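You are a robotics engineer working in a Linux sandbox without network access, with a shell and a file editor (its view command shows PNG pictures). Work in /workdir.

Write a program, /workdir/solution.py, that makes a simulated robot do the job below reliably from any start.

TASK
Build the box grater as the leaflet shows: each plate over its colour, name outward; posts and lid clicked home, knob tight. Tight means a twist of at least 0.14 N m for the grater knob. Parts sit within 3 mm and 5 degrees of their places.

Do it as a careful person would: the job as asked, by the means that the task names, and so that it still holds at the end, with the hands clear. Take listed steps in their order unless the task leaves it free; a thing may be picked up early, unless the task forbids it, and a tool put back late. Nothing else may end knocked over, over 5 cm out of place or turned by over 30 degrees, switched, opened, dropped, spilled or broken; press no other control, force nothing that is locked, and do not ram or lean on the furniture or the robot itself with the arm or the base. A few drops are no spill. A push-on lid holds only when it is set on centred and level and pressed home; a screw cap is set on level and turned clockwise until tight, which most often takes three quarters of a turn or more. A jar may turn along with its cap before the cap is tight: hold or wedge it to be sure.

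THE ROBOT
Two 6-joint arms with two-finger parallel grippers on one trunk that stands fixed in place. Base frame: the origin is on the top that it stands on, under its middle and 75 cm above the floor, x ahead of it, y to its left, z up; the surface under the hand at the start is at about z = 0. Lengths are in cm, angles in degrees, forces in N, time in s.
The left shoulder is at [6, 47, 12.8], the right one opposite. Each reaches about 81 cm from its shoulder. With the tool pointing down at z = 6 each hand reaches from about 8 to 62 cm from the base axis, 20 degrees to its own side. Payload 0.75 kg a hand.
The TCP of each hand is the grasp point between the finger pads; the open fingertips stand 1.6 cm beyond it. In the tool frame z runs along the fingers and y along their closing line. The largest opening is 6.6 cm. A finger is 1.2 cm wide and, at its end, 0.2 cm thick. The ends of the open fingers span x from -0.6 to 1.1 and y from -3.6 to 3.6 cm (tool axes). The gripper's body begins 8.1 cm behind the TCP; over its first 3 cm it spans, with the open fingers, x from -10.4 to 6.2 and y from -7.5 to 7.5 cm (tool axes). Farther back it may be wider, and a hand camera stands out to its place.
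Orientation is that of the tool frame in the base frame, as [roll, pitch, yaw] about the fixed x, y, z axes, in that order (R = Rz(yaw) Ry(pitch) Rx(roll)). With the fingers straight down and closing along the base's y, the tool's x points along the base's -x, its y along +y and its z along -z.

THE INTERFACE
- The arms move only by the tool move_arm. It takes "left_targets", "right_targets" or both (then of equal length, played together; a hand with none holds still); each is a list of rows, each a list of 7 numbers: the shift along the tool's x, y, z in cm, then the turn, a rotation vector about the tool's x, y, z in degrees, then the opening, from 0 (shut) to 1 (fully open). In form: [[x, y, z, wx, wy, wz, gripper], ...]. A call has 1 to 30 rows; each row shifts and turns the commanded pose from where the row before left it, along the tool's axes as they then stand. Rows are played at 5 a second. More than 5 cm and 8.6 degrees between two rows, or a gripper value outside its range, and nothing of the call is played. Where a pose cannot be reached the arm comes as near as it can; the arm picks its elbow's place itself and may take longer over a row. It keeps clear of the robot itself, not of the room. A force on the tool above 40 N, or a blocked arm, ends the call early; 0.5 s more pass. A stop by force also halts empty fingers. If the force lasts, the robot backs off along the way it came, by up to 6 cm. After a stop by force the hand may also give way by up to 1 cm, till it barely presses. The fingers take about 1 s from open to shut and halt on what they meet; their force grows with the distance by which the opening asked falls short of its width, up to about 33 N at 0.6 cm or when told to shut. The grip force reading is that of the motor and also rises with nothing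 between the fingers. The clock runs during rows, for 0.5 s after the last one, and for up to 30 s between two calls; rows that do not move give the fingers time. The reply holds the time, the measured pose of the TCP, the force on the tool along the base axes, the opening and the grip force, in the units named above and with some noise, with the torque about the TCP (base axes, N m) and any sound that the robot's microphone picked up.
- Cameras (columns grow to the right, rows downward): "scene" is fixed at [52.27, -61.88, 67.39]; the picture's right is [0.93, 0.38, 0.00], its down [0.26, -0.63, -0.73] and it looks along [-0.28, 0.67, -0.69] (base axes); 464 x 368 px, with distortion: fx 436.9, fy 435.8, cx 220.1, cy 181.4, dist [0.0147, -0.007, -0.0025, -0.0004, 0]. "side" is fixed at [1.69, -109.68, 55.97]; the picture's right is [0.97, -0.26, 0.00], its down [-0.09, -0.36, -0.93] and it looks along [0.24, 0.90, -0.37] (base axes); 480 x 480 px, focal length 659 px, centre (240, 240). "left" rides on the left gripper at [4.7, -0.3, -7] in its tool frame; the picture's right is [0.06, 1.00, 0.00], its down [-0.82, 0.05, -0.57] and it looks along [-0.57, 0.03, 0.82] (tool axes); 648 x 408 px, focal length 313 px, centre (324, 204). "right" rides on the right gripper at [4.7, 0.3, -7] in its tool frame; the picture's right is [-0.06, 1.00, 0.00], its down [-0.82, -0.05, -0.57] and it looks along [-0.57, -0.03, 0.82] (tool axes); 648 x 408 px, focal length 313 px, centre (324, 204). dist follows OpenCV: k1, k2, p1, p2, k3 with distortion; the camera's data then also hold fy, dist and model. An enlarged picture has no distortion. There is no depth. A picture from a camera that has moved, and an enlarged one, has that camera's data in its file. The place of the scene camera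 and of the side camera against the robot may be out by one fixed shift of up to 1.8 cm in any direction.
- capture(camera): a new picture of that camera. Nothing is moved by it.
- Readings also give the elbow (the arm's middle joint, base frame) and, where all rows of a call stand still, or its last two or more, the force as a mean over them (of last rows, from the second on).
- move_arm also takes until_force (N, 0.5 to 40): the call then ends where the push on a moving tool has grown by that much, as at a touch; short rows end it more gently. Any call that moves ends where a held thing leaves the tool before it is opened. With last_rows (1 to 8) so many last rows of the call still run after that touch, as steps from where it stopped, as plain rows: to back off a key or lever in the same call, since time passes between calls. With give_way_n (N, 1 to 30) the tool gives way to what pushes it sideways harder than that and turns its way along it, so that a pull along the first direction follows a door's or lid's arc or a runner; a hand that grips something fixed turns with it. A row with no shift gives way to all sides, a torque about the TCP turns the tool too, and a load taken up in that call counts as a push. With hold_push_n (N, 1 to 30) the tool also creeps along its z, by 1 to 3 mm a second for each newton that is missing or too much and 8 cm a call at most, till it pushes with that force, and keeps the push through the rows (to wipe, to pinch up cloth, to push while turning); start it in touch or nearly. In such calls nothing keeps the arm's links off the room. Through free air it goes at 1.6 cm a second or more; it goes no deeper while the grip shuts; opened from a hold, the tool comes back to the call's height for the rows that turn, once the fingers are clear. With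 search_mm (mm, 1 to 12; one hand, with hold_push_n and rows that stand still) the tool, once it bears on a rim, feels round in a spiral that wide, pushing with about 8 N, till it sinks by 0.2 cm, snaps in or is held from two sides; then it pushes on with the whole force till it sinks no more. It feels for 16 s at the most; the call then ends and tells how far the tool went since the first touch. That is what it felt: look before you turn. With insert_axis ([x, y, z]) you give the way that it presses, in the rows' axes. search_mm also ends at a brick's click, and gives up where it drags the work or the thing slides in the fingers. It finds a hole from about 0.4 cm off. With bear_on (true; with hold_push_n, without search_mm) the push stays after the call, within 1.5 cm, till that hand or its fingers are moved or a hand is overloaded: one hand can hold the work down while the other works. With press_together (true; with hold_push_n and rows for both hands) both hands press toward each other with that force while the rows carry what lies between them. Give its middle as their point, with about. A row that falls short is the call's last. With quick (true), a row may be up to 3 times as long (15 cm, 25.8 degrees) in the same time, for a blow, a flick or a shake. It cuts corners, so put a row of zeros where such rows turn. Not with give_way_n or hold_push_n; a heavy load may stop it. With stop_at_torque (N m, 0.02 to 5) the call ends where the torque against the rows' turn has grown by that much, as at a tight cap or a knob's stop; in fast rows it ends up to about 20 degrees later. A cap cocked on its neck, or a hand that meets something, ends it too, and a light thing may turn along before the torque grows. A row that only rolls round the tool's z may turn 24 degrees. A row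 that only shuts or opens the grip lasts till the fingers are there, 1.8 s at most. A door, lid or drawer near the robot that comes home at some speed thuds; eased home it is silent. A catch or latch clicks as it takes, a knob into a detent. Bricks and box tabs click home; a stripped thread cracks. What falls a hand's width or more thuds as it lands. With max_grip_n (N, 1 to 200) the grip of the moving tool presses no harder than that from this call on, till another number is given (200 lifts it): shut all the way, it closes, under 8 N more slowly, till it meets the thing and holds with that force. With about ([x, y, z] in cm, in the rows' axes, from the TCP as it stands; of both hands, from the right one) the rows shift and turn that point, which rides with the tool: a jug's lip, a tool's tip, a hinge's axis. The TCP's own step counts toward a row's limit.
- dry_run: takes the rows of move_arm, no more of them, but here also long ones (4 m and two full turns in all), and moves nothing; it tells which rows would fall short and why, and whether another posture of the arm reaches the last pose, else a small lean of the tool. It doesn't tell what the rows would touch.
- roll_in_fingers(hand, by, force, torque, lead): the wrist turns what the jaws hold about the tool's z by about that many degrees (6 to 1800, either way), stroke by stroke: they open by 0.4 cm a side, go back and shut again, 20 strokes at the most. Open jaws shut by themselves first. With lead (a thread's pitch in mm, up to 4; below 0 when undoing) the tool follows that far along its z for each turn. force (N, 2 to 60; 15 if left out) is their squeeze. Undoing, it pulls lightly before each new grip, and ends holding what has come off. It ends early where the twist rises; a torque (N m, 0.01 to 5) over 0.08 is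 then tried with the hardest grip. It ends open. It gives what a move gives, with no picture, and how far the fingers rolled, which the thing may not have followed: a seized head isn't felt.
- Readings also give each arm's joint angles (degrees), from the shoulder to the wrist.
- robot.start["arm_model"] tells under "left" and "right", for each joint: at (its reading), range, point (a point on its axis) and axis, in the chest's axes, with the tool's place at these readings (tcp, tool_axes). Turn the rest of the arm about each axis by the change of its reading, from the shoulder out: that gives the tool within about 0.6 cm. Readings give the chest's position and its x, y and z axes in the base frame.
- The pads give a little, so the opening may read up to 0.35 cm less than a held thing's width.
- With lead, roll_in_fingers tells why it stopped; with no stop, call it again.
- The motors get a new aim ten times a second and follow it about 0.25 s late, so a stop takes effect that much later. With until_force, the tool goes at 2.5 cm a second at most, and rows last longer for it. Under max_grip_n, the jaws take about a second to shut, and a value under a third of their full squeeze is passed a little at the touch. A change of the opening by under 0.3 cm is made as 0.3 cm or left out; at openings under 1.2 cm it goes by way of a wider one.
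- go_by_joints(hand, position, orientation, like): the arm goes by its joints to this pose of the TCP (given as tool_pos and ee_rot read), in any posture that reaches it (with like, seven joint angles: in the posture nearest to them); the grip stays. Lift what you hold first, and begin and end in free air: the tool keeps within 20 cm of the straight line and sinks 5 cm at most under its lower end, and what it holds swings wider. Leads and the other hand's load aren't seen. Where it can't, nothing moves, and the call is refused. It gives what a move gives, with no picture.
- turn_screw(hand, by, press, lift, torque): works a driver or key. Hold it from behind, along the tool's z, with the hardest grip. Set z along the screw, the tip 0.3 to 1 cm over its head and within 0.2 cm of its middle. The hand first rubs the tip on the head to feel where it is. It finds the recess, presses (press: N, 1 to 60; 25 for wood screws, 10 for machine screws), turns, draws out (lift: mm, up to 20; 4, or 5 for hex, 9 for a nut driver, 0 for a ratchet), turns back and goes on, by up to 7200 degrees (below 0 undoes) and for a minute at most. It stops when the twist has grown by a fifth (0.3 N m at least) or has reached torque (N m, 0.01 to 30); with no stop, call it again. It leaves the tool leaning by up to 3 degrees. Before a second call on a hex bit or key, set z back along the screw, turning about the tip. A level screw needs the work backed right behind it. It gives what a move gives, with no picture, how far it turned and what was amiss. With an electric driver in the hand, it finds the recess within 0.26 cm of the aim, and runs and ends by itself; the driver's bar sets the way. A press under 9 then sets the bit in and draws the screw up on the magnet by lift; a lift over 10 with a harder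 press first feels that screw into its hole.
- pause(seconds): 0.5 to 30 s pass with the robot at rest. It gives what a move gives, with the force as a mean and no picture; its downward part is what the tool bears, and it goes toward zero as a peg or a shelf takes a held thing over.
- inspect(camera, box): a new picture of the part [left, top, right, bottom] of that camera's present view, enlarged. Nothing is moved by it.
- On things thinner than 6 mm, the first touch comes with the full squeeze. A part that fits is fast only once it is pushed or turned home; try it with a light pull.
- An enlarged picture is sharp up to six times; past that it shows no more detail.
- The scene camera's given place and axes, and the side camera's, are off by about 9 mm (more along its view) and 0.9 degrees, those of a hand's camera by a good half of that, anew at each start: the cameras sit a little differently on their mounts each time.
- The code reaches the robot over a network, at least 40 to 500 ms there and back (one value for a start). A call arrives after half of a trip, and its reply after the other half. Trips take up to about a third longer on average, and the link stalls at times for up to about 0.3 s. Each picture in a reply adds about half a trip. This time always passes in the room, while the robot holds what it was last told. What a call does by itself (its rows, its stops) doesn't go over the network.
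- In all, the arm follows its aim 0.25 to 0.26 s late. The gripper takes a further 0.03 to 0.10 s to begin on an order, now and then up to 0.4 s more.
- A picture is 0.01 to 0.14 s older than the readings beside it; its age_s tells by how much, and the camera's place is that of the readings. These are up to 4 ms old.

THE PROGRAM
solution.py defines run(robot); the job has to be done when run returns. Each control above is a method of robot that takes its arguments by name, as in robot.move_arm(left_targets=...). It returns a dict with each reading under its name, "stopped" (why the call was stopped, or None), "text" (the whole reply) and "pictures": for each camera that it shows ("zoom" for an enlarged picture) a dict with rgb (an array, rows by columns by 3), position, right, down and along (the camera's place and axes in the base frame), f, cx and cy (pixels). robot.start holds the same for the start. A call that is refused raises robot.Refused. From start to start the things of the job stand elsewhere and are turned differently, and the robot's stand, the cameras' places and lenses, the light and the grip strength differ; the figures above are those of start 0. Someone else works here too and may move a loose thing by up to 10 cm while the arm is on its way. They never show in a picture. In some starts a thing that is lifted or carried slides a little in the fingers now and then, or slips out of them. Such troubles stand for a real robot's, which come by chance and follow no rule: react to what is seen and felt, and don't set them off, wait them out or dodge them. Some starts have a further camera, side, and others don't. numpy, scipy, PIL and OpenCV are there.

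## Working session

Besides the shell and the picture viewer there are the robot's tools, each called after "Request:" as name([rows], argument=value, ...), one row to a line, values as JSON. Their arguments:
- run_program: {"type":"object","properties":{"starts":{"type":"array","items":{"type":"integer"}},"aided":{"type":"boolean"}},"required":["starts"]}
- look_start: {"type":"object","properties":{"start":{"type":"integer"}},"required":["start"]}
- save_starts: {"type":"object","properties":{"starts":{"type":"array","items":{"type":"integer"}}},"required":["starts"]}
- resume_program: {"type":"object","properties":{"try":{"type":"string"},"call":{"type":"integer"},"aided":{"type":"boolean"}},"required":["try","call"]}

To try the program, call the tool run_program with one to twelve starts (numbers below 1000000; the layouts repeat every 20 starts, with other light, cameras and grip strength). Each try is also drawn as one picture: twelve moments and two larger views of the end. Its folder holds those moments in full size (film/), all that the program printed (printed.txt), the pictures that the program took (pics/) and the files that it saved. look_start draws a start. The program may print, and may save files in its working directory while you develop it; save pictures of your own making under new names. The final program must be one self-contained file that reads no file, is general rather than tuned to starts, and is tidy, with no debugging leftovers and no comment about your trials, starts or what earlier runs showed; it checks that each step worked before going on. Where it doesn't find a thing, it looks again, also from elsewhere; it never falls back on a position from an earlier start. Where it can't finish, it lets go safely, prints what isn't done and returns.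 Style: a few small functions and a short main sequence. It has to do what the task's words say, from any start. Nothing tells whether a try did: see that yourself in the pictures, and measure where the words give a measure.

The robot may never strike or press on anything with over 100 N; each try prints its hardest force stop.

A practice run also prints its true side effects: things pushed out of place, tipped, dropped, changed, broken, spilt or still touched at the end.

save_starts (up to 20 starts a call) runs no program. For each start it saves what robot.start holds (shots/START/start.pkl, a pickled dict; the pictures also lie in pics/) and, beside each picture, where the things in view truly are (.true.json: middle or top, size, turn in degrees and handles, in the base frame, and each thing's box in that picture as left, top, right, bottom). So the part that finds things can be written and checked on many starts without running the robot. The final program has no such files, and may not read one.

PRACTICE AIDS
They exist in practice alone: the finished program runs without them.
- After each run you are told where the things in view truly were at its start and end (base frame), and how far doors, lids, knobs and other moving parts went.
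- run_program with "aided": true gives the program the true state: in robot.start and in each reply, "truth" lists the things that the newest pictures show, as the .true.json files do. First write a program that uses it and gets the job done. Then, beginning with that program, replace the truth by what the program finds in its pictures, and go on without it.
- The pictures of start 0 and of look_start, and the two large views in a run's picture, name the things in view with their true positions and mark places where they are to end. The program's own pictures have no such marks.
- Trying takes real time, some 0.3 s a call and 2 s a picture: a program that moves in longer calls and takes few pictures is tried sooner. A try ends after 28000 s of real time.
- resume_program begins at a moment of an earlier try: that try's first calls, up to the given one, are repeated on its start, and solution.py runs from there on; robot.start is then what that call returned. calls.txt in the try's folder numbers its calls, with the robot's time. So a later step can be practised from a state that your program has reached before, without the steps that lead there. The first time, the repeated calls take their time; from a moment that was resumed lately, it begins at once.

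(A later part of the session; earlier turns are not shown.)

View /workdir/dev/m1.png

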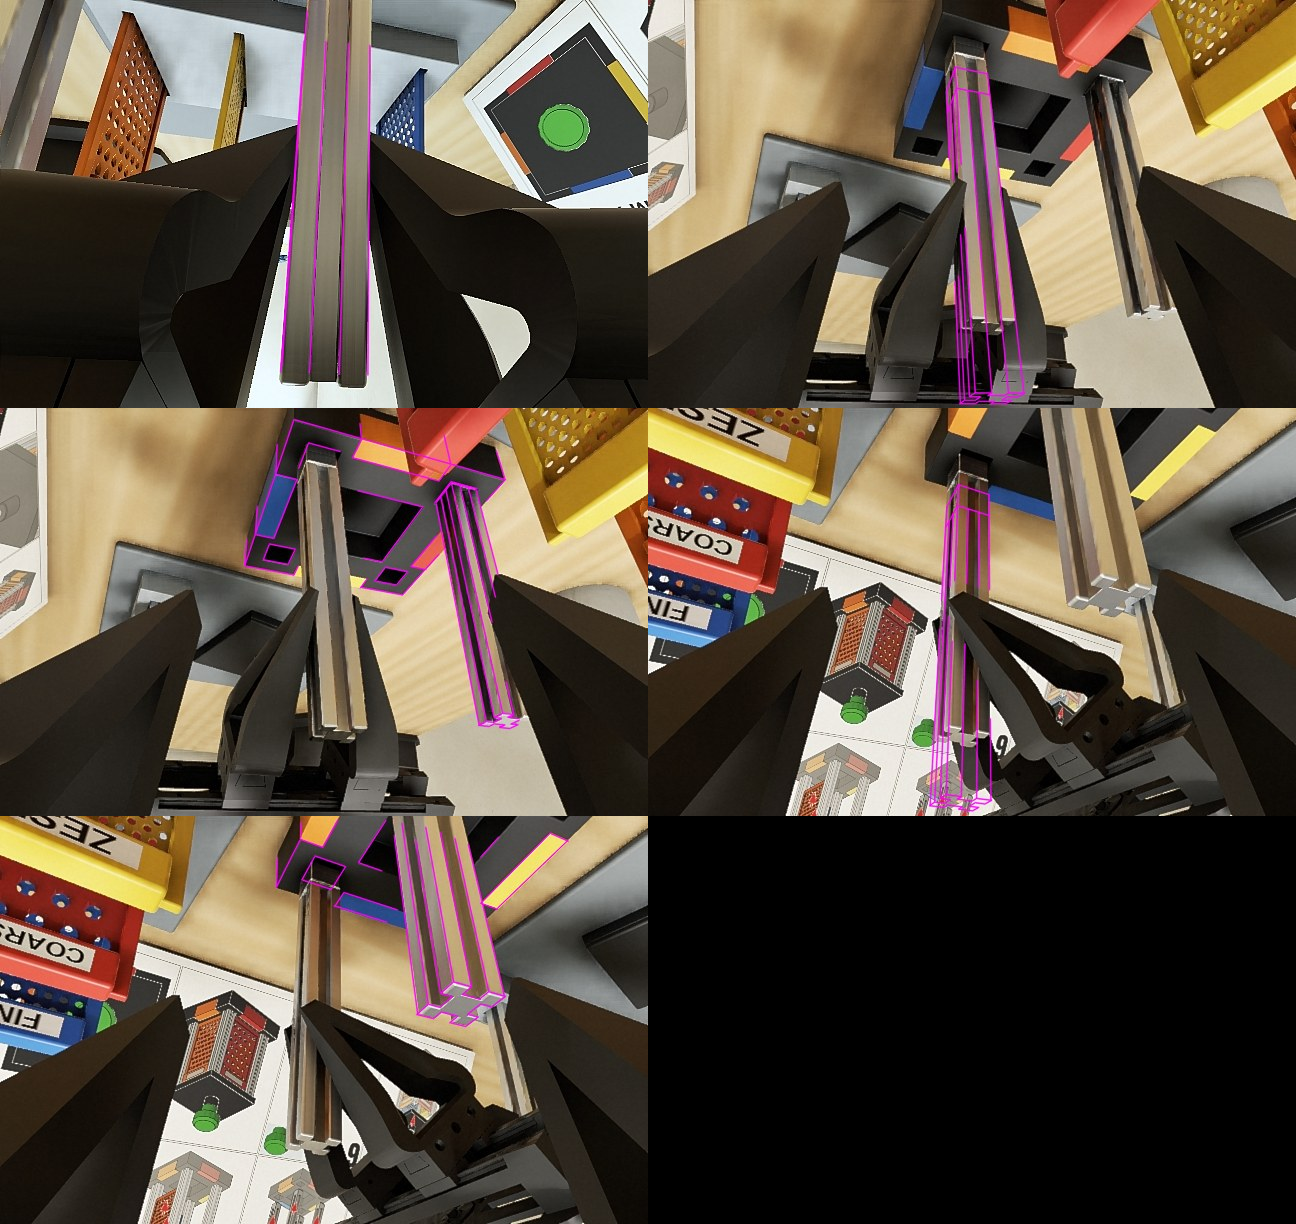

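```bash
cd /workdir; cat src/f_job.py
```

```text
# ---------------------------------------------------------------- handling

def comfort(cell, arm, part, held, way):
    """How comfortably a hand that holds the part so takes it along the way, and with which of its symmetries."""
    solids, gap = cell.obstacles(part), min(6.6, part.grasps[0].width + 1.5)
    paths = [[T @ turn @ inv(held) for T in way] for turn in part.turns]
    ease, k = max((cell.ease(arm, [back(path[0], 2), *path], gap, solids), k) for k, path in enumerate(paths))
    return ease, part.turns[k]


def best_grasp(cell, part, at, holds, way=None):
    """The ease, the arm and the grasp that take the part at a pose, and along the way if one is given."""
    solids, choices = cell.obstacles(part), []
    for arm, (rank, grasp) in product(cell.arms, enumerate(holds)):
        T = at @ grasp.T
        ease = cell.ease(arm, [T, back(T, 5), lift(T, 3)], min(6.6, grasp.width + 2), solids)
        if ease > 0 and way:
            ease = min(ease, comfort(cell, arm, part, inv(grasp.T), way)[0])
        choices.append((ease * (1 - .3 * rank / len(holds)) * .5 ** part.tried.count(id(grasp)), arm, grasp))
    return max(choices, key=first)


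def take(cell, arm, part, grasp):
    """Looks once more from close by, and closes the fingers on the part."""
    arm.jaw = min(1, (grasp.width + 2.4) / 6.6)
    cell.travel(arm, back(part.T @ grasp.T, 5))
    confirm(cell, part, arm.snap())
    arm.line(back(part.T @ grasp.T, 2))
    arm.settle(part.T @ grasp.T, within=.18)
    arm.grip(0)
    if abs(arm.gap - grasp.width) > min(.5, .7 * grasp.width):
        lose(part, f'the fingers missed the {part.name}')
    arm.part, arm.width, part.held, part.T = part, arm.gap, inv(arm.T) @ part.T, None


def rise(cell, arm):
    """Lifts the held part straight up until it is clear of everything."""
    balls, solids = moved(arm.part.balls, arm.T @ arm.part.held), cell.obstacles()
    height = next((h for h in range(2, 20) if room(balls + [0, 0, h, 0], solids) > .5), 4)
    arm.line(lift(arm.T, height), .7)


def release(arm):
    part, arm.part = arm.part, None
    part.T = arm.T @ part.held
    arm.relax()
    arm.grip(arm.gap + 2.2)
    arm.line(back(arm.T, 5))


def set_down(cell, arm):
    """Lowers the held part onto the table where there is most room, and lets go."""
    balls, clearance = arm.balls(arm.q), cell.gauge(arm)
    low = pose([*-arm.T[:2, 3], -.3 - (balls[:, 2] - balls[:, 3]).min()]) @ arm.T
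    spots = [pose(spot) @ low for spot in lattice(range(16, 46, 3), range(-45, 46, 3), [0])]
    spots = [T for T in spots if min(arm.slack(arm.joints(lift(T, h))) for h in (0, 3)) > 0]
    T = max(spots, key=lambda T: clearance(arm.joints(lift(T, 3))), default=arm.T)
    cell.travel(arm, lift(T, 3))
    arm.line(T, .7)
    release(arm)


def held_fit(cell, arm, views, spread):
    """Fits the held part to the views; it may have slid or pivoted between the fingers."""
    def trial(pivot, slid):
        cov = doubt(np.hypot(spread, slid * np.array([1, .15, 1, 1, 6, 1])), inv(part.held))
        seen = fit(part.shape, views, arm.T @ pose(turn=[0, pivot, 0]) @ part.held, cov, cell.screens())
        change = unpose(inv(arm.T) @ seen.T @ inv(part.held))
        return seen.count * (seen.share - .75) - norm(change / [.45, .45, .45, 10, 10, 10]), seen

    part = arm.part
    trials = [trial(0, 0)]
    if trials[0][1].share < .97:
        trials += [trial(0, .4)] + [trial(pivot, 1) for pivot in (0, -15, 15, -30, 30)]
    seen = max(trials, key=first)[1]
    if seen.share < .55:
        raise Trouble(f'the {part.name} is not seen well')
    part.held = inv(arm.T) @ seen.T


def measure(cell, arm):
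    held_fit(cell, arm, [arm.snap()], [.25, .08, .25, .5, 2, .5])


def meeting(cell, giver, part, way):
    """Where the part can pass to the other hand: the giver's pose there, and the taker's grasp."""
    taker, solids, best = giver.mate, cell.obstacles(), (0, None, None)
    load = moved(hand_balls(giver.gap), inv(part.held))
    spares = [(apart(load, moved(hand_balls(g.width + 2), g.T)) + 1, g) for g in part.grasps + part.spares]
    holds = [(min(ease, comfort(cell, taker, part, inv(g.T), way)[0]), g) for ease, g in spares[:len(part.grasps)]]
    holds = holds if max(holds, key=first)[0] > 0 else spares[len(part.grasps):]
    points = lattice([30, 38], [-6, 6], [30])
    for point, azimuth, tilt, roll in product(points, (-30, 0, 30), (30, 60, 90), range(0, 360, 45)):
        T = hand(point, azimuth - 90 * giver.sign, tilt) @ spin(roll)
        given = cell.ease(giver, [T], giver.gap, solids)
        for ease, grasp in holds:
            if min(given, ease) > best[0]:
                G = T @ part.held @ grasp.T
                ease = min(given, ease, cell.ease(taker, [G, back(G, 5)], 6.6, solids))
                best = (ease, T, grasp) if ease > best[0] else best
    return best[1:]


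def hand_over(cell, giver, part, way):
    T, grasp = meeting(cell, giver, part, way)
    if grasp is None:
        raise Trouble(f'the {part.name} cannot be passed on')
    cell.travel(giver, T)
    measure(cell, giver)
    part.T, giver.part = giver.T @ part.held, None
    try:
        take(cell, giver.mate, part, grasp)
    except Trouble:
        giver.part, part.T = part, None
        raise
    giver.grip(giver.gap + 2.2)
    giver.line(back(giver.T, 6))
    cell.park(giver)


def best_poke(cell, arms, points, tilts, shun=()):
    """The ease, the arm and the pose of the handiest way to set shut fingers on one of the points."""
    solids = cell.obstacles() + list(shun)
    poses = [(arm, hand(point, azimuth, tilt) @ pose(-FINGERTIP))
             for tilt, arm, point, azimuth in product(tilts, arms, points, range(0, 360, 20))]
    return max(((cell.ease(arm, [lift(T, 1), lift(T, 3)], .1, solids), arm, T) for arm, T in poses), key=first)


def hover(cell, arm, T):
    """Brings shut fingers just over a pose."""
    cell.park(arm.mate)
    arm.jaw = 0.0
    cell.travel(arm, lift(T, 3))
    arm.settle(lift(T, 1.2), within=.2)


def shove(cell, part):
    """Pushes a part that no hand can take toward where one can, with the fingertips set beside it."""
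    middle, balls, solids = apply(part.T, part.middle), moved(part.balls, part.T), cell.obstacles(part)
    floor, choices = apply(part.T, part.shape.edges)[..., 2].min(), []
    for way in (apply(spin(a), [1, 0, 0]) for a in range(0, 360, 30)):
        behind = next(p for p in middle - np.outer(np.arange(1, 12, .4), way)
                      if room(np.array([[*p, 1.4]]), placed(part.shape.bulk, part.T)) > 0)
        ease, arm, T = best_poke(cell, cell.arms, [[*behind[:2], floor]], (0, 20, -20, 40, -40))
        if ease > 0 and all(room(moved(balls, pose(k * way)), solids) > room(balls, solids) - .8 for k in (2, 4, 6)):
            gain = best_grasp(cell, part, pose(6 * way) @ part.T, part.grasps + part.spares)[0]
            choices.append((gain - norm(middle + 6 * way - TABLE.mean(0)) / 30, arm, T, way))
    if choices:
        _, arm, T, way = max(choices, key=first)
        hover(cell, arm, T)
        part.last, part.T = pose(6 * way) @ part.T, None
        arm.guide([(T, 2 * DOWN, 3), (pose(7.5 * way) @ T, 2 * DOWN + 2 * way, 15)], FINGERTIP)
        arm.line(lift(pose(-way) @ arm.T, 4))
        raise Trouble(f'the {part.name} has been pushed into the open')
    lose(part, f'no hand can take the {part.name}')


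def fetch(cell, part, way):
    """Gets the part into a hand that can take it along the way, and returns that arm."""
    if part.T is not None:
        ease, arm, grasp = best_grasp(cell, part, part.T, part.grasps, way)
        if ease <= 0:
            ease, arm, grasp = best_grasp(cell, part, part.T, part.spares + part.grasps)
        if ease <= 0:
            shove(cell, part)
        part.tried.append(id(grasp))
        cell.park(arm.mate)
        take(cell, arm, part, grasp)
        part.tried.clear()
        rise(cell, arm)
    for _ in range(3):
        arm = next(arm for arm in cell.arms if arm.part is part)
        if abs(arm.width - part.grasps[0].width) < .5 and comfort(cell, arm, part, part.held, way)[0] > -.3:
            return arm
        hand_over(cell, arm, part, way)
    raise Trouble(f'no hand can put the {part.name} in')


def watch(cell, arm, points, azimuth, tilt, distance):
    """A view of points on the grater, and the grater's pose in it."""
    view = cell.look(arm, points, azimuth, tilt, distance, cell.grater)
    load = placed(arm.mate.part.shape.solids, arm.mate.T @ arm.mate.part.held) if arm.mate.part else []
    seen = fit(cell.grater.shape, [view], cell.grater.T, doubt([.3, .3, .1, .3, .3, 1.5]), load)
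    if seen.share < .55:
        lose(cell.grater, 'the base is not where it was')
    return view, seen.T


def align(cell, arm, mouth, site):
    """The other hand's camera measures where the grater stands and how the held part hangs over it."""
    grater = cell.grater
    sights = [watch(cell, arm.mate, apply(grater.T @ mouth, site.points), azimuth, site.tilt, site.distance)
              for azimuth in {'left': (60, 130), 'right': (300, 215)}[arm.mate.side]]
    grater.T = flat(sights[0][1])
    for view, T in sights:
        view.C = grater.T @ inv(T) @ view.C
    held_fit(cell, arm, [view for view, _ in sights], [.3, .18, .3, .7, 2.5, .7])
    cell.park(arm.mate)


# ---------------------------------------------------------------- joining

def sunk(arm, mouth):
    return mouth[2, 3] - (arm.T @ arm.part.held)[2, 3]


def push(arm, steps):
    """Guides the held part through poses, each with a force and a count of rows."""
    arm.guide([(T @ inv(arm.part.held), force, rows) for T, force, rows in steps], arm.part.held[:3, 3])


def tap(arm, mouth, depth, need):
    """Lowers the held part level into its mouth, lightly, so that it stays on the rim if it is off."""
    for _ in range(3):
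        arm.settle(lift(mouth, .3) @ inv(arm.part.held), arm.part.held[:3, 3], (.08, .08, .27))
        push(arm, [(lift(mouth, -.1), ZERO, 1), (lift(mouth, -depth), ZERO, 1)])
        if sunk(arm, mouth) > need:
            return
        arm.line(lift(mouth, .6) @ inv(arm.part.held))
    raise Trouble(f'the {arm.part.name} does not go in')


def press(arm, T, tip):
    """Presses down at the tip, harder step by step, until the click is heard."""
    with suppress(Trouble):
        for force in (10, 16, 21, 25, 29):
            if 'snap' not in arm.sounds:
                arm.guide([(T, force * DOWN, 3)], tip)


def enter_post(cell, arm, mouth):
    """Dips the leaning post's low corner into the socket, draws it to that side and rights it."""
    def leaning(corner, gap, z, angle):
        at = mouth @ pose(corner * (.95 - gap) + [0, 0, z], np.cross(corner, DOWN) * angle)
        return at @ pose(-.9 * corner) @ inv(held)

    held, solids = arm.part.held, cell.obstacles()
    corner = max(lattice([-1, 1], [-1, 1], [0]),
                 key=lambda c: cell.ease(arm, [leaning(c, 0, z, 12) for z in (-.8, 1)], 1.8, solids))
    tip, side = apply(held, .9 * corner), mouth[:3, :3] @ corner
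    arm.settle(leaning(corner, .3, .35, 11), tip, (.15, .15, .3))
    arm.guide([(leaning(corner, .3, -.3, 11), 1.5 * DOWN, 4),
               (leaning(corner, -.08, -.45, 11), .7 * side + DOWN, 5),
               (leaning(corner, 0, -.7, 3), .3 * side + 1.5 * DOWN, 5),
               (leaning(corner, .05, -1.2, 0), 3 * DOWN, 4)], tip)
    if sunk(arm, mouth) < .7:
        raise Trouble('the post does not go in')
    press(arm, lift(mouth, -1.7) @ inv(held), held[:3, 3])


def enter_plate(cell, arm, mouth):
    tap(arm, mouth, .8, .5)
    for depth, force, rows in (2.5, 0, 4), (7, 0, 6), (13, 0, 8), (14.6, 2, 4):
        push(arm, [(lift(mouth, -depth), force * DOWN, rows)])
        if sunk(arm, mouth) < depth - .8:
            raise Trouble('the plate sticks')


def enter_lid(cell, arm, mouth):
    tap(arm, mouth, .8, .35)
    press(arm, lift(mouth, -.9) @ inv(arm.part.held), arm.part.held[:3, 3])


def enter_knob(cell, arm, mouth):
    tap(arm, mouth, .7, .22)
    push(arm, [(lift(mouth, -.8), 4 * DOWN, 2)])


def press_on(cell, top):
    _, arm, T = best_poke(cell, cell.arms, apply(cell.grater.T, [top]), (0, 20))
    hover(cell, arm, T)
    cell.sounds.discard('snap')
    press(arm, T, FINGERTIP)
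    arm.line(lift(T, 4))


def click_home(cell, part, top):
    """Where the part slid in the fingers before it clicked, presses on its top."""
    if 'snap' not in cell.sounds:
        press_on(cell, top)
    if 'snap' not in cell.sounds:
        raise Trouble(f'the {part.name} does not click')


def twist_knob(cell, arm, knob):
    """One stroke on the knob; whether it came tight."""
    arm.roll(-168, 23)
    confirm(cell, knob, arm.snap(), [.3, .3, .1, .3, .3, .01])
    arm.settle(arm.tool(np.r_[arm.joints(hand(knob.T[:3, 3] + [0, 0, 3], 180, 0))[:5], -168]))
    arm.grip(0)
    if abs(arm.gap - 4.7) > .4:
        lose(knob, 'the fingers missed the knob')
    arm.guide([(arm.T, 6 * DOWN, 2)])
    twists = []
    try:
        arm.roll(168, 12, stop_at_torque=.25)
    except Trouble:
        arm.guide([(arm.T, 6 * DOWN, 2)])
        while len(twists) < 8 and arm.aim[5] < 168 and sum(twist > .5 for twist in twists) < 2:
            arm.roll(arm.aim[5] + 3, 3)
            twists.append(arm.twist)
    arm.relax()
    arm.grip(6.6)
    return sum(twist > .5 for twist in twists) > 1


def tighten(cell, knob, top):
    """The left hand holds the lid down, clear of the right one, which screws the knob on."""
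    arm, spots = cell.right, [apply(cell.grater.T @ spin(a), [4.5, 0, 17.95]) for a in SQUARE]
    sweep = placed([drum(4, 22.5, 31), drum(7, 27, 31), drum(12, 31, 60)], cell.grater.T)
    _, holder, T = best_poke(cell, [cell.left], spots, (70, -70, 62, -62), sweep)
    hover(cell, holder, T)
    holder.guide([(T, 4 * DOWN, 3), (T, 16 * DOWN, 4)], FINGERTIP)
    arm.jaw = 1.0
    cell.travel(arm, hand(knob.T[:3, 3] + [0, 0, 7], 235, 0))
    tight = any(twist_knob(cell, arm, knob) for _ in range(10))
    arm.line(lift(arm.T, 4))
    holder.line(lift(back(T, 2), 2))
    confirm(cell, knob, arm.snap(), [.3, .3, .1, .3, .3, .01])
    if not tight or knob.T[2, 3] + 3.8 > top[2] + .35:
        raise Trouble('the knob does not come tight')


# How a part goes in and is made fast, how deep its seat lies under its mouth, and how the other hand looks at that.
Site = namedtuple('Site', 'enter fasten depth points tilt distance')
POST_SITE = Site(enter_post, click_home, 1.6, np.vstack([lattice([-1, 1], [-1, 1], [-1, 3]), [0, 0, 18]]), 25, 23)
PLATE_SITE = Site(enter_plate, None, 14.4, lattice([-1, 1], [-5, 5], [-2, 6]), 45, 22)
LID_SITE = Site(enter_lid, click_home, .75, lattice([-6, 6], [-6, 6], [-5, 3]), 30, 25)
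KNOB_SITE = Site(enter_knob, tighten, 1.15, lattice([-4, 4], [-4, 4], [-3, 4]), 45, 18)


def press_again(cell):
    """Where a catch was heard to pop open, presses on all that stands out on top of the grater."""
    for top in cell.tops if 'pop' in cell.sounds else ():
        press_on(cell, top)
    cell.sounds.discard('pop')


def seated(part, T):
    """Whether the part is at that pose, or seems to have sunk below it."""
    off = apply(part.T, part.middle) - apply(T, part.middle)
    return norm(off[:2]) < 1.5 and off[2] < 1.5 and part.T[2, 2] > .98


def astray(arm, T):
    """How far the held part is from a pose; five degrees count as a centimetre."""
    return norm(unpose(inv(T) @ arm.T @ arm.part.held) / [1, 1, 1, 5, 5, 5])


def insert(cell, part, seat, site):
    grater = cell.grater
    way = [lift(grater.T @ seat, h) for h in (0, site.depth / 2, site.depth + 3)]
    arm = fetch(cell, part, way)
    mouth = lift(seat, site.depth) @ comfort(cell, arm, part, part.held, way)[1]
    if astray(arm, grater.T @ mouth) > 4:
        cell.park(arm.mate)
        cell.travel(arm, lift(grater.T @ mouth, 3) @ inv(part.held))
    measure(cell, arm)
    arm.line(lift(grater.T @ mouth, 1) @ inv(part.held))
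    align(cell, arm, mouth, site)
    if astray(arm, lift(grater.T @ mouth, 1)) > 1.3:
        raise Trouble(f'the {part.name} is not over its place')
    cell.sounds.discard('snap')
    site.enter(cell, arm, grater.T @ mouth)
    release(arm)
    confirm(cell, part, arm.snap())


def install(cell, part, seat, site):
    """Puts the part into its seat on the grater, sees that it is there, and makes it fast."""
    if part.T is None and all(arm.part is not part for arm in cell.arms):
        home = cell.grater.T @ seat
        part.last = home if norm(part.last[:2, 3] - home[:2, 3]) < 1.5 else part.last
        find_again(cell, part)
    if part.T is None or not seated(part, cell.grater.T @ seat):
        insert(cell, part, seat, site)
    if not seated(part, cell.grater.T @ seat):
        raise Trouble(f'the {part.name} is not in its place')
    top = apply(seat, [0, 0, part.shape.edges[..., 2].max()])
    if site.fasten:
        site.fasten(cell, part, top)
        cell.tops = [other for other in cell.tops if other[2] > top[2] - 1] + [top]
    cell.parts.remove(part)
    cell.grater.shape = cell.grater.shape.plus(part.shape, seat)


# ---------------------------------------------------------------- the job

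TRIES = 10
POST_SEATS = [pose([x, y, 1.4]) for y, x in product((-4.5, 4.5), repeat=2)]
PLATE_SEATS = {colour: spin(90 * SIDES.index(colour)) @ pose([4.5, 0, 3])
               for colour in ('blue', 'orange', 'yellow', 'red')}


def handiness(arm, B):
    """How well, in degrees of the joints, the arm reaches the plates' grooves and the knob on a base that stands so."""
    holds = [grasp.T for grasp in new_plate('red').grasps]
    tasks = [[[lift(B @ seat @ T, h) for h in (0, 17.4)] for T in holds] for seat in PLATE_SEATS.values()]
    tasks.append([[hand(B[:3, 3] + [0, 0, z], 235, 0) for z in (22.5, 28)]])
    return min(max(min(arm.slack(arm.joints(T)) for T in way) for way in ways) for ways in tasks)


def place_base(cell):
    """Slides and turns the base a little, if the arm could not reach all its sides."""
    base, arm, solids = cell.grater, cell.right, cell.obstacles(cell.grater)
    places = [(pose([x, y, 0]) @ base.T @ spin(a), np.hypot(x, y) + a / 8)
              for x, y, a in product(range(-3, 4), np.arange(0, -3.6, -.5), range(0, 29, 7))]
    if handiness(arm, base.T) > 4:
        return
    goal = max((p for p in places if not p[1] or room(moved(base.balls, p[0]), cell.boards) > -.6),
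               key=lambda p: min(8, handiness(arm, p[0])) - .3 * p[1])[0]
    way = base.T, lift(base.T, 5), goal
    grasp = max(base.grasps, key=lambda g: cell.ease(arm, [B @ g.T for B in way], 6, solids))
    cell.park(arm.mate)
    take(cell, arm, base, grasp)
    arm.line(lift(goal, .1) @ inv(base.held), .5)
    arm.settle(goal @ inv(base.held), base.held[:3, 3], .3)
    release(arm)
    base.last, base.T = flat(base.T), None
    find_again(cell, base)
    base.T = flat(base.T)


def clear_hands(cell):
    """After trouble: notes what has been lost and gets the hands into the open."""
    for arm in cell.arms:
        part = arm.part
        if part and arm.gap < .6 * arm.width:
            part.last, arm.part = flat(arm.T @ part.held), None
        if arm.part is cell.grater:
            release(arm)
        elif arm.part:
            rise(cell, arm)
        elif cell.gauge(arm)(arm.q) < 1 or arm.jaw == 0:
            arm.grip(max(arm.gap + 2, 4))
            arm.line(back(arm.T, 5))


def recover(cell):
    clear_hands(cell)
    if cell.grater.T is None and cell.boards:
        find_again(cell, cell.grater)
        cell.grater.T = flat(cell.grater.T)


def attempt(cell, step, *args):
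    """Does a step, going on from wherever a trouble left it."""
    for k in range(TRIES):
        try:
            if k:
                recover(cell)
            return step(cell, *args)
        except (Trouble, cell.left.robot.Refused) as trouble:
            reason = trouble
    raise Trouble(reason)


def build(cell):
    attempt(cell, find_base)
    posts, plates, lid, knob = attempt(cell, survey)
    attempt(cell, place_base)
    steps = ([(post, seat, POST_SITE) for post, seat in zip(posts, POST_SEATS)]
             + [(plates[colour], seat, PLATE_SITE) for colour, seat in PLATE_SEATS.items()]
             + [(lid, pose([0, 0, 16.65]), LID_SITE), (knob, pose([0, 0, 19.8]), KNOB_SITE)])
    for step in steps:
        attempt(cell, install, *step)
        attempt(cell, press_again)


def run(robot):
    cell = Cell(robot)
    try:
        build(cell)
        print('The grater is built.')
    except Trouble as trouble:
        print(f'Stopped: {trouble}. Not done:', ', '.join(part.name for part in cell.parts[1:]) or 'everything')
        with suppress(Trouble, robot.Refused):
            clear_hands(cell)
    for arm in cell.arms:
        with suppress(Trouble, robot.Refused):
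            if arm.part:
                set_down(cell, arm)
            cell.park(arm)
```

```bash
cd /workdir; cat src/d_arms.py
```

```text
# ---------------------------------------------------------------- the arms

LIMITS = np.array([[-20, 76], [-45, 69], [22, 148], [-174, 174], [8, 125], [-174, 174]])
STIFFNESS = np.array([1.3, 4.28, 4.06, 1.09, 1.6, .44])     # of the joints, N m a degree
DRAG = np.array([.3, .19, .18, .08, .07, .31])              # the lead, in degrees, that overcomes their friction
FINGERTIP = np.array([0, 0, 1.6])
FINGER = [(.3, .8, .9), (.7, -1, 1.2), (1.2, -3.5, 1.8), (1.4, -6.2, 2.2)]
PALM = [(x, y, -10.3, 2.8) for x in (3.6, -.5) for y in (-5, 0, 5)] + [
    (-4.5, 0, -10.5, 3.2), (-7.8, 0, -11, 3.4), (4.7, 0, -7.5, 1.3), (0, 0, -15, 4.5), (0, 0, -20, 4.5)]


def hand_balls(gap):
    return np.array([(0, side * (gap / 2 + y), z, r) for side in (-1, 1) for y, z, r in FINGER] + PALM)


def hand_solids(gap):
    sections = (1.6, -.7, .8, .3), (-3, -1.5, 1.8, 1.8), (-6.5, -2, 2.6, 3.4)
    fingers = [hull([(x, side * (gap / 2 + .2 + y), z) for z, *xs, thick in sections for x in xs for y in (0, thick)])
               for side in (-1, 1)]
    return fingers + [block(3.3, 7.5, -14, -8.3, .7), block(4.5, 3, -14, -8.1, -6), block(4, 4, -24, -12)]


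def camera_pose(picture):
    T = pose(picture['position'])
    T[:3, :3] = Rotation.from_matrix(np.column_stack([picture[k] for k in ('right', 'down', 'along')])).as_matrix()
    return T


def bounded(aims):
    return np.clip(aims, -174.7, LIMITS[:, 1] + .7)


class Arm:
    """One arm. Its joints are soft, so the motors are aimed beyond them to bear weight, friction and pushes."""

    def __init__(self, robot, side, sounds):
        self.robot, self.side, self.sign, self.sounds = robot, side, 1 if side == 'right' else -1, sounds
        self.shoulder = np.array([6, -47 * self.sign, 12.8])
        self.zero, self.bias, self.push = np.zeros(6), np.zeros(6), ZERO
        self.jaw, self.part, self.width, self.mate, self.aim = 1.0, None, 0, None, None
        self.take(robot.start)
        self.mount = self.given_mount = inv(self.T) @ camera_pose(robot.start['pictures'][side])

    def links(self, q):
        """The poses of the elbow, the wrist and the tool."""
        elbow = spin(self.sign * q[0], self.shoulder) @ pose(turn=[0, q[1], 0]) @ pose([5.95, 0, 30], [0, q[2], 0])
        wrist = elbow @ spin(self.sign * q[3], [0, 0, 30]) @ pose(turn=[0, q[4], 0])
        return elbow, wrist, wrist @ spin(self.sign * q[5], [0, 0, 19.98])

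    def tool(self, q):
        return self.links(q)[2]

    def joints(self, T):
        """The joint angles for a pose of the tool, or None."""
        x, y, z = T[:3, 3] - 19.98 * T[:3, 2] - self.shoulder
        upper, crook = np.hypot(5.95, 30), np.arctan2(5.95, 30)
        cosine = (x * x + y * y + z * z - upper ** 2 - 900) / (60 * upper)
        if abs(cosine) > 1:
            return None
        bend = np.arccos(cosine)
        rise = np.arctan2(np.hypot(x, y), z) - np.arctan2(30 * np.sin(bend), upper + 30 * cosine)
        q = np.degrees([np.arctan2(y, x), rise - crook, bend + crook])
        M = (rot([0, 0, q[0]]) @ rot([0, q[1] + q[2], 0])).T @ T[:3, :3]
        wrist = np.arctan2([M[1, 2], np.hypot(M[0, 2], M[1, 2]), M[2, 1]], [M[0, 2], M[2, 2], -M[2, 0]])
        return np.concatenate([q, np.degrees(wrist)]) * [self.sign, 1, 1, self.sign, 1, self.sign]

    def slack(self, q):
        """How far, in degrees, the motors keep from where the arm stops being useful."""
        if q is None:
            return -99
        aim = q - self.zero + self.bias
        return (np.minimum(aim - LIMITS[:, 0], LIMITS[:, 1] - aim) * [2, 1, 1, 1, 1, 1]).min()

    def sag(self, q, force=ZERO, tip=ZERO):
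        """How far the motors' aims must lie beyond the joints to bear the arm and push with the tip."""
        def energy(q):
            elbow, wrist, T = self.links(q)
            return 4.87 * elbow[2, 3] + 8.03 * wrist[2, 3] + 52.2 * T[2, 2] - 6.3 * T[2, 0] + apply(T, tip) @ force
        return np.array([energy(q + d) - energy(q - d) for d in .05 * np.eye(6)]) * 5.73 / STIFFNESS

    def take(self, reply):
        T = pose(reply[self.side + '_tool_pos'])
        T[:3, :3] = Rotation.from_euler('xyz', reply[self.side + '_ee_rot'], degrees=True).as_matrix()
        q = self.joints(T)
        self.read = np.delete(reply[self.side + '_joint angles'], 2) if q is None else q
        self.gap, self.twist = reply[self.side + '_opening'], reply[self.side + '_torque'][2]
        self.sounds.update(re.findall('snap|pop', ' '.join(re.findall('^heard.*', reply['text'], re.M))))

    @property
    def q(self):
        return self.read + self.zero

    @property
    def T(self):
        return self.tool(self.q)

    def balls(self, q, gap=None):
        """Balls that cover the hand, the arm and the load; with a gap, those of the empty hand so far open."""
        elbow, wrist, T = self.links(q)
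        crook = apply(elbow @ pose(turn=[0, -q[2], 0]), [-5.95, 0, 0])
        arm = np.r_[np.linspace(wrist[:3, 3], elbow[:3, 3], 6), np.linspace(crook, self.shoulder, 6)[:3]]
        load = [moved(self.part.balls, T @ self.part.held)] if self.part and not gap else []
        return np.vstack([moved(hand_balls(gap or max(self.gap, 6.6 * self.jaw)), T), np.c_[arm, [4] * 9], *load])

    def sync(self):
        """Gives the motors an aim that is known: the one that keeps the arm where it is."""
        aim = bounded(self.read + self.sag(self.read) + self.bias)
        T = self.tool(aim)
        self.take(self.robot.go_by_joints(hand=self.side, position=T[:3, 3].tolist(), orientation=Rotation.from_matrix(
            T[:3, :3]).as_euler('xyz', degrees=True).tolist()))
        self.aim, self.push = aim, ZERO

    def play(self, rows, **how):
        for k in range(0, len(rows), 30):
            targets = [[*map(float, row), self.jaw] for row in rows[k:k + 30]]
            reply = self.robot.move_arm(**{self.side + '_targets': targets}, **how)
            self.take(reply)
            if reply['stopped'] or 'out of reach' in reply['text']:
                self.aim = None
                raise Trouble(reply['stopped'] or 'the arm fell short')

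    def follow(self, path, forces=None, tip=ZERO):
        """Goes through joint angles, a row each. With forces it ends pushing, else at rest."""
        if any(q is None for q in path):
            raise Trouble('out of reach')
        if self.aim is None:
            self.sync()
        at, aims, rows = self.q, [self.aim], []
        for k, q in enumerate(path):
            way = np.sign(q - at) * (abs(q - at) > .04)
            at, sag = np.where(way, q, at), self.sag(q, ZERO if forces is None else forces[k], tip)
            calm = q - self.zero + self.bias + sag
            aims.append(calm + way * (DRAG + .46 * abs(sag)))
        aims = bounded(aims + [aims[-1]] * 2 + [calm] * (forces is None))
        poses = [self.tool(q) for q in aims]
        for A, B in zip(poses, poses[1:]):
            step = unpose(inv(A) @ B)
            steps = [A, *between(A, B, int(max(norm(step[:3]) / 4.8, norm(step[3:]) / 8.4)) + 1)]
            rows += [unpose(inv(P) @ Q) for P, Q in zip(steps, steps[1:])]
        self.play(rows)
        self.aim, self.push = aims[-1], ZERO if forces is None else forces[-1]
        if forces is None:
            self.bias = self.bias + .25 * np.clip(path[-1] - self.q, -.5, .5) * abs(way)

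    def line(self, T, pace=1.5):
        """Goes straight toward a pose, as far as the arm reaches."""
        step, least = unpose(inv(self.T) @ T), min(-3, self.slack(self.q) - 1)
        path = map(self.joints, between(self.T, T, int(max(norm(step[:3]), norm(step[3:]) / 3) / pace) + 1))
        self.follow(list(takewhile(lambda q: self.slack(q) > least, path)) or [self.q])

    def settle(self, T, tip=ZERO, within=(.12, .12, .12)):
        """Goes to a pose and corrects until the tip is there."""
        if self.slack(self.joints(T)) < -3:
            raise Trouble('out of reach')
        for _ in range(8):
            self.line(T)
            if norm((apply(T, tip) - apply(self.T, tip)) / within) < 1:
                break

    def guide(self, steps, tip=ZERO):
        """Moves in contact. Each step is a pose, the force with which the tip pushes there, and a count of rows."""
        path, forces, at = [], [self.push], self.T
        for T, force, n in steps:
            path += [self.joints(P @ pose(-tip)) for P in between(at @ pose(tip), T @ pose(tip), n)]
            forces += list(np.linspace(forces[-1], force, n + 1)[1:])
            at = T
        self.follow(path, forces[1:], tip)

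    def relax(self):
        self.guide([(self.T, ZERO, 3)])

    def roll(self, angle, pace, **how):
        """Turns the last joint alone to an angle, so many degrees a row."""
        turn = angle - self.aim[5]
        rows = int(abs(turn) / pace) + 1
        self.play([[0, 0, 0, 0, 0, self.sign * turn / rows]] * rows, **how)
        self.aim[5] = angle

    def grip(self, gap):
        self.jaw = min(1.0, gap / 6.6)
        self.play([np.zeros(6)])

    def snap(self, points=None, margin=15):
        """A picture of the hand's camera, enlarged around the points if some are given."""
        if points is None:
            picture = self.robot.capture(camera=self.side)['pictures'][self.side]
        else:
            x, middle = apply(inv(self.T @ self.mount), points), np.array([324, 204])
            u = x[:, :2] / np.maximum(x[:, 2:], 1) * 313 + middle
            half = middle * np.clip(max((np.ptp(u, axis=0) / 2 + margin) / middle), 1 / 6, 1)
            centre = np.clip((u.min(0) + u.max(0)) / 2, half, 2 * middle - half)
            box = [int(v) for v in (*(centre - half), *(centre + half))]
            picture = self.robot.inspect(camera=self.side, box=box)['pictures']['zoom']
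        q = self.joints(camera_pose(picture) @ inv(self.given_mount))
        self.read = self.read if q is None else q
        hands = [s for arm in (self, self.mate) for s in placed(hand_solids(arm.gap), arm.T)]
        return View(picture, self.T @ self.mount, hands)


class Cell:
    """Both arms, what is known to stand around them, and the ways between."""

    def __init__(self, robot):
        self.sounds = set()
        self.arms = self.left, self.right = Arm(robot, 'left', self.sounds), Arm(robot, 'right', self.sounds)
        self.left.mate, self.right.mate = self.right, self.left
        self.room = [block(200, 200, -50, 0), block(5, 5, 0, 100, -1), block(200, 20, 0, 200, 0, 78.5)]
        self.room += [s for arm in self.arms for s in placed([drum(10, -13, -10), drum(6, -10, 2)], pose(arm.shoulder))]
        self.fixtures = [block(22, 45, 0, 17, 36, -5), block(20, 60, 0, 27, 70)]     # unseen yet
        self.grater, self.boards, self.tops = new_base(), [], []
        self.parts = [self.grater]

    def obstacles(self, but=None):
        standing = [p for p in self.parts if p.T is not None and p is not but]
        return self.room + self.fixtures + [s for p in standing for s in placed(p.shape.bulk, p.T)]

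    def screens(self, but=None):
        standing = [p for p in self.parts if p.T is not None and p is not but]
        return self.boards + [s for p in standing for s in placed(p.shape.solids, p.T)]

    def gauge(self, arm):
        """A function that tells how clear of everything the arm is at given joint angles."""
        solids, mate = self.obstacles(), arm.mate.balls(arm.mate.q)

        def clearance(q):
            balls = arm.balls(q)
            return min(room(balls, solids), apart(balls, mate) - 1)
        return clearance

    def route(self, arm, T):
        """Joint angles, close together, along a free way to the pose."""
        start, goal, clearance, rng = arm.q, arm.joints(T), self.gauge(arm), np.random.default_rng(1)
        if arm.slack(goal) < 0 or clearance(goal) < -.3:
            raise Trouble('no room for the hand')
        ends = [(q, clearance(q) - .3) for q in (start, goal)]

        def leg(a, b):
            return list(np.linspace(a, b, int((abs(a - b) * [1, 1, .8, .5, .5, .3]).max() / 1.5) + 2)[1:])

        def free(path, need):
            return all(clearance(q) >= min(need, *(c + need * abs(q - end).max() / 15 for end, c in ends))
                       for q in rng.permutation(path))

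        def detour(q, need, k):
            P = arm.tool(q)
            for _ in range(20):
                shift = rng.normal(0, min(k / 3, 5), 3) + [0, 0, rng.uniform(0, min(3 + 2 * k, 18))]
                via = arm.joints(pose(shift) @ P @ pose([0, 0, -rng.uniform(0, min(k, 12))], rng.normal(0, k / 2, 3)))
                if arm.slack(via) > 0 and free(leg(q, via), need):
                    return via
            return q

        for need in (2, 1, .4):
            outs, ins = [start], [goal]
            for k in range(1, 25):
                for a, b in [(a, ins[-1]) for a in outs] + [(outs[-1], b) for b in ins[:-1]]:
                    if free(leg(a, b), need):
                        return [start] + leg(start, a) + leg(a, b) + leg(b, goal)
                outs.append(detour(start, need, k))
                ins.append(detour(goal, need, k))
        raise Trouble('no free way')

    def travel(self, arm, T):
        path = np.array(self.route(arm, T))
        poses = [arm.tool(q) for q in path]
        steps = np.array([unpose(inv(A) @ B) for A, B in zip(poses, poses[1:])])
        way = np.r_[0, np.cumsum(np.maximum(norm(steps[:, :3], axis=1), norm(steps[:, 3:], axis=1) / 2.2) + 1e-6)]
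        rows = np.arange(1, int(way[-1] / 2.8) + 3)
        done = np.cumsum(np.minimum(3, np.minimum(rows, rows[::-1])))
        arm.follow(np.column_stack([np.interp(done / done[-1] * way[-1], way, angles) for angles in path.T]))

    def park(self, arm):
        T = hand([33, -31 * arm.sign, 31], 180 + 25 * arm.sign, 15)
        if norm(arm.T[:3, 3] - T[:3, 3]) > 2:
            self.travel(arm, T)

    def look(self, arm, points, azimuth, tilt, distance, at=None, margin=15):
        """Moves a camera as near as can be to that view of the points, and takes the picture."""
        arm.jaw, places = 1.0, []
        clearance, screens = self.gauge(arm), self.obstacles(at)[1:] + placed(hand_solids(arm.mate.gap), arm.mate.T)
        options = lattice(range(-90, 91, 10), range(-40, 21, 10), (-4, 0, 3, 6, 10))
        for cost, (swing, lean, farther) in sorted(zip((abs(options) / [15, 12, 4]).sum(1), options.tolist())):
            if len(places) > 3 and cost > min(places)[0] + 1:
                break
            sight = apply(arm.mount, [0, -min(6.5, .3 * (distance + farther)), .96 * (distance + farther)])
            T = hand(points.mean(0), azimuth + swing, tilt + lean) @ pose(-sight)
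            if arm.slack(arm.joints(T)) > 3 and clearance(arm.joints(T)) > 2:
                places.append((cost + 12 * hidden(points, (T @ arm.mount)[:3, 3], screens, .1).mean(), len(places), T))
        if not places:
            raise Trouble('no place to look from')
        self.travel(arm, min(places)[2])
        return arm.snap(points, margin)

    def ease(self, arm, poses, gap, solids):
        """How comfortably, up to 2, the hand takes these poses among the solids; not at all below 0."""
        path = [arm.joints(T) for T in poses]
        reach = min(2, min(map(arm.slack, path)) / 10)
        space = min(2, *(room(arm.balls(q, gap), solids) + .3 for q in path)) if reach > -.5 else -5
        return 2 * reach * space / (reach + space) if min(reach, space) > 0 else min(reach, space)
```

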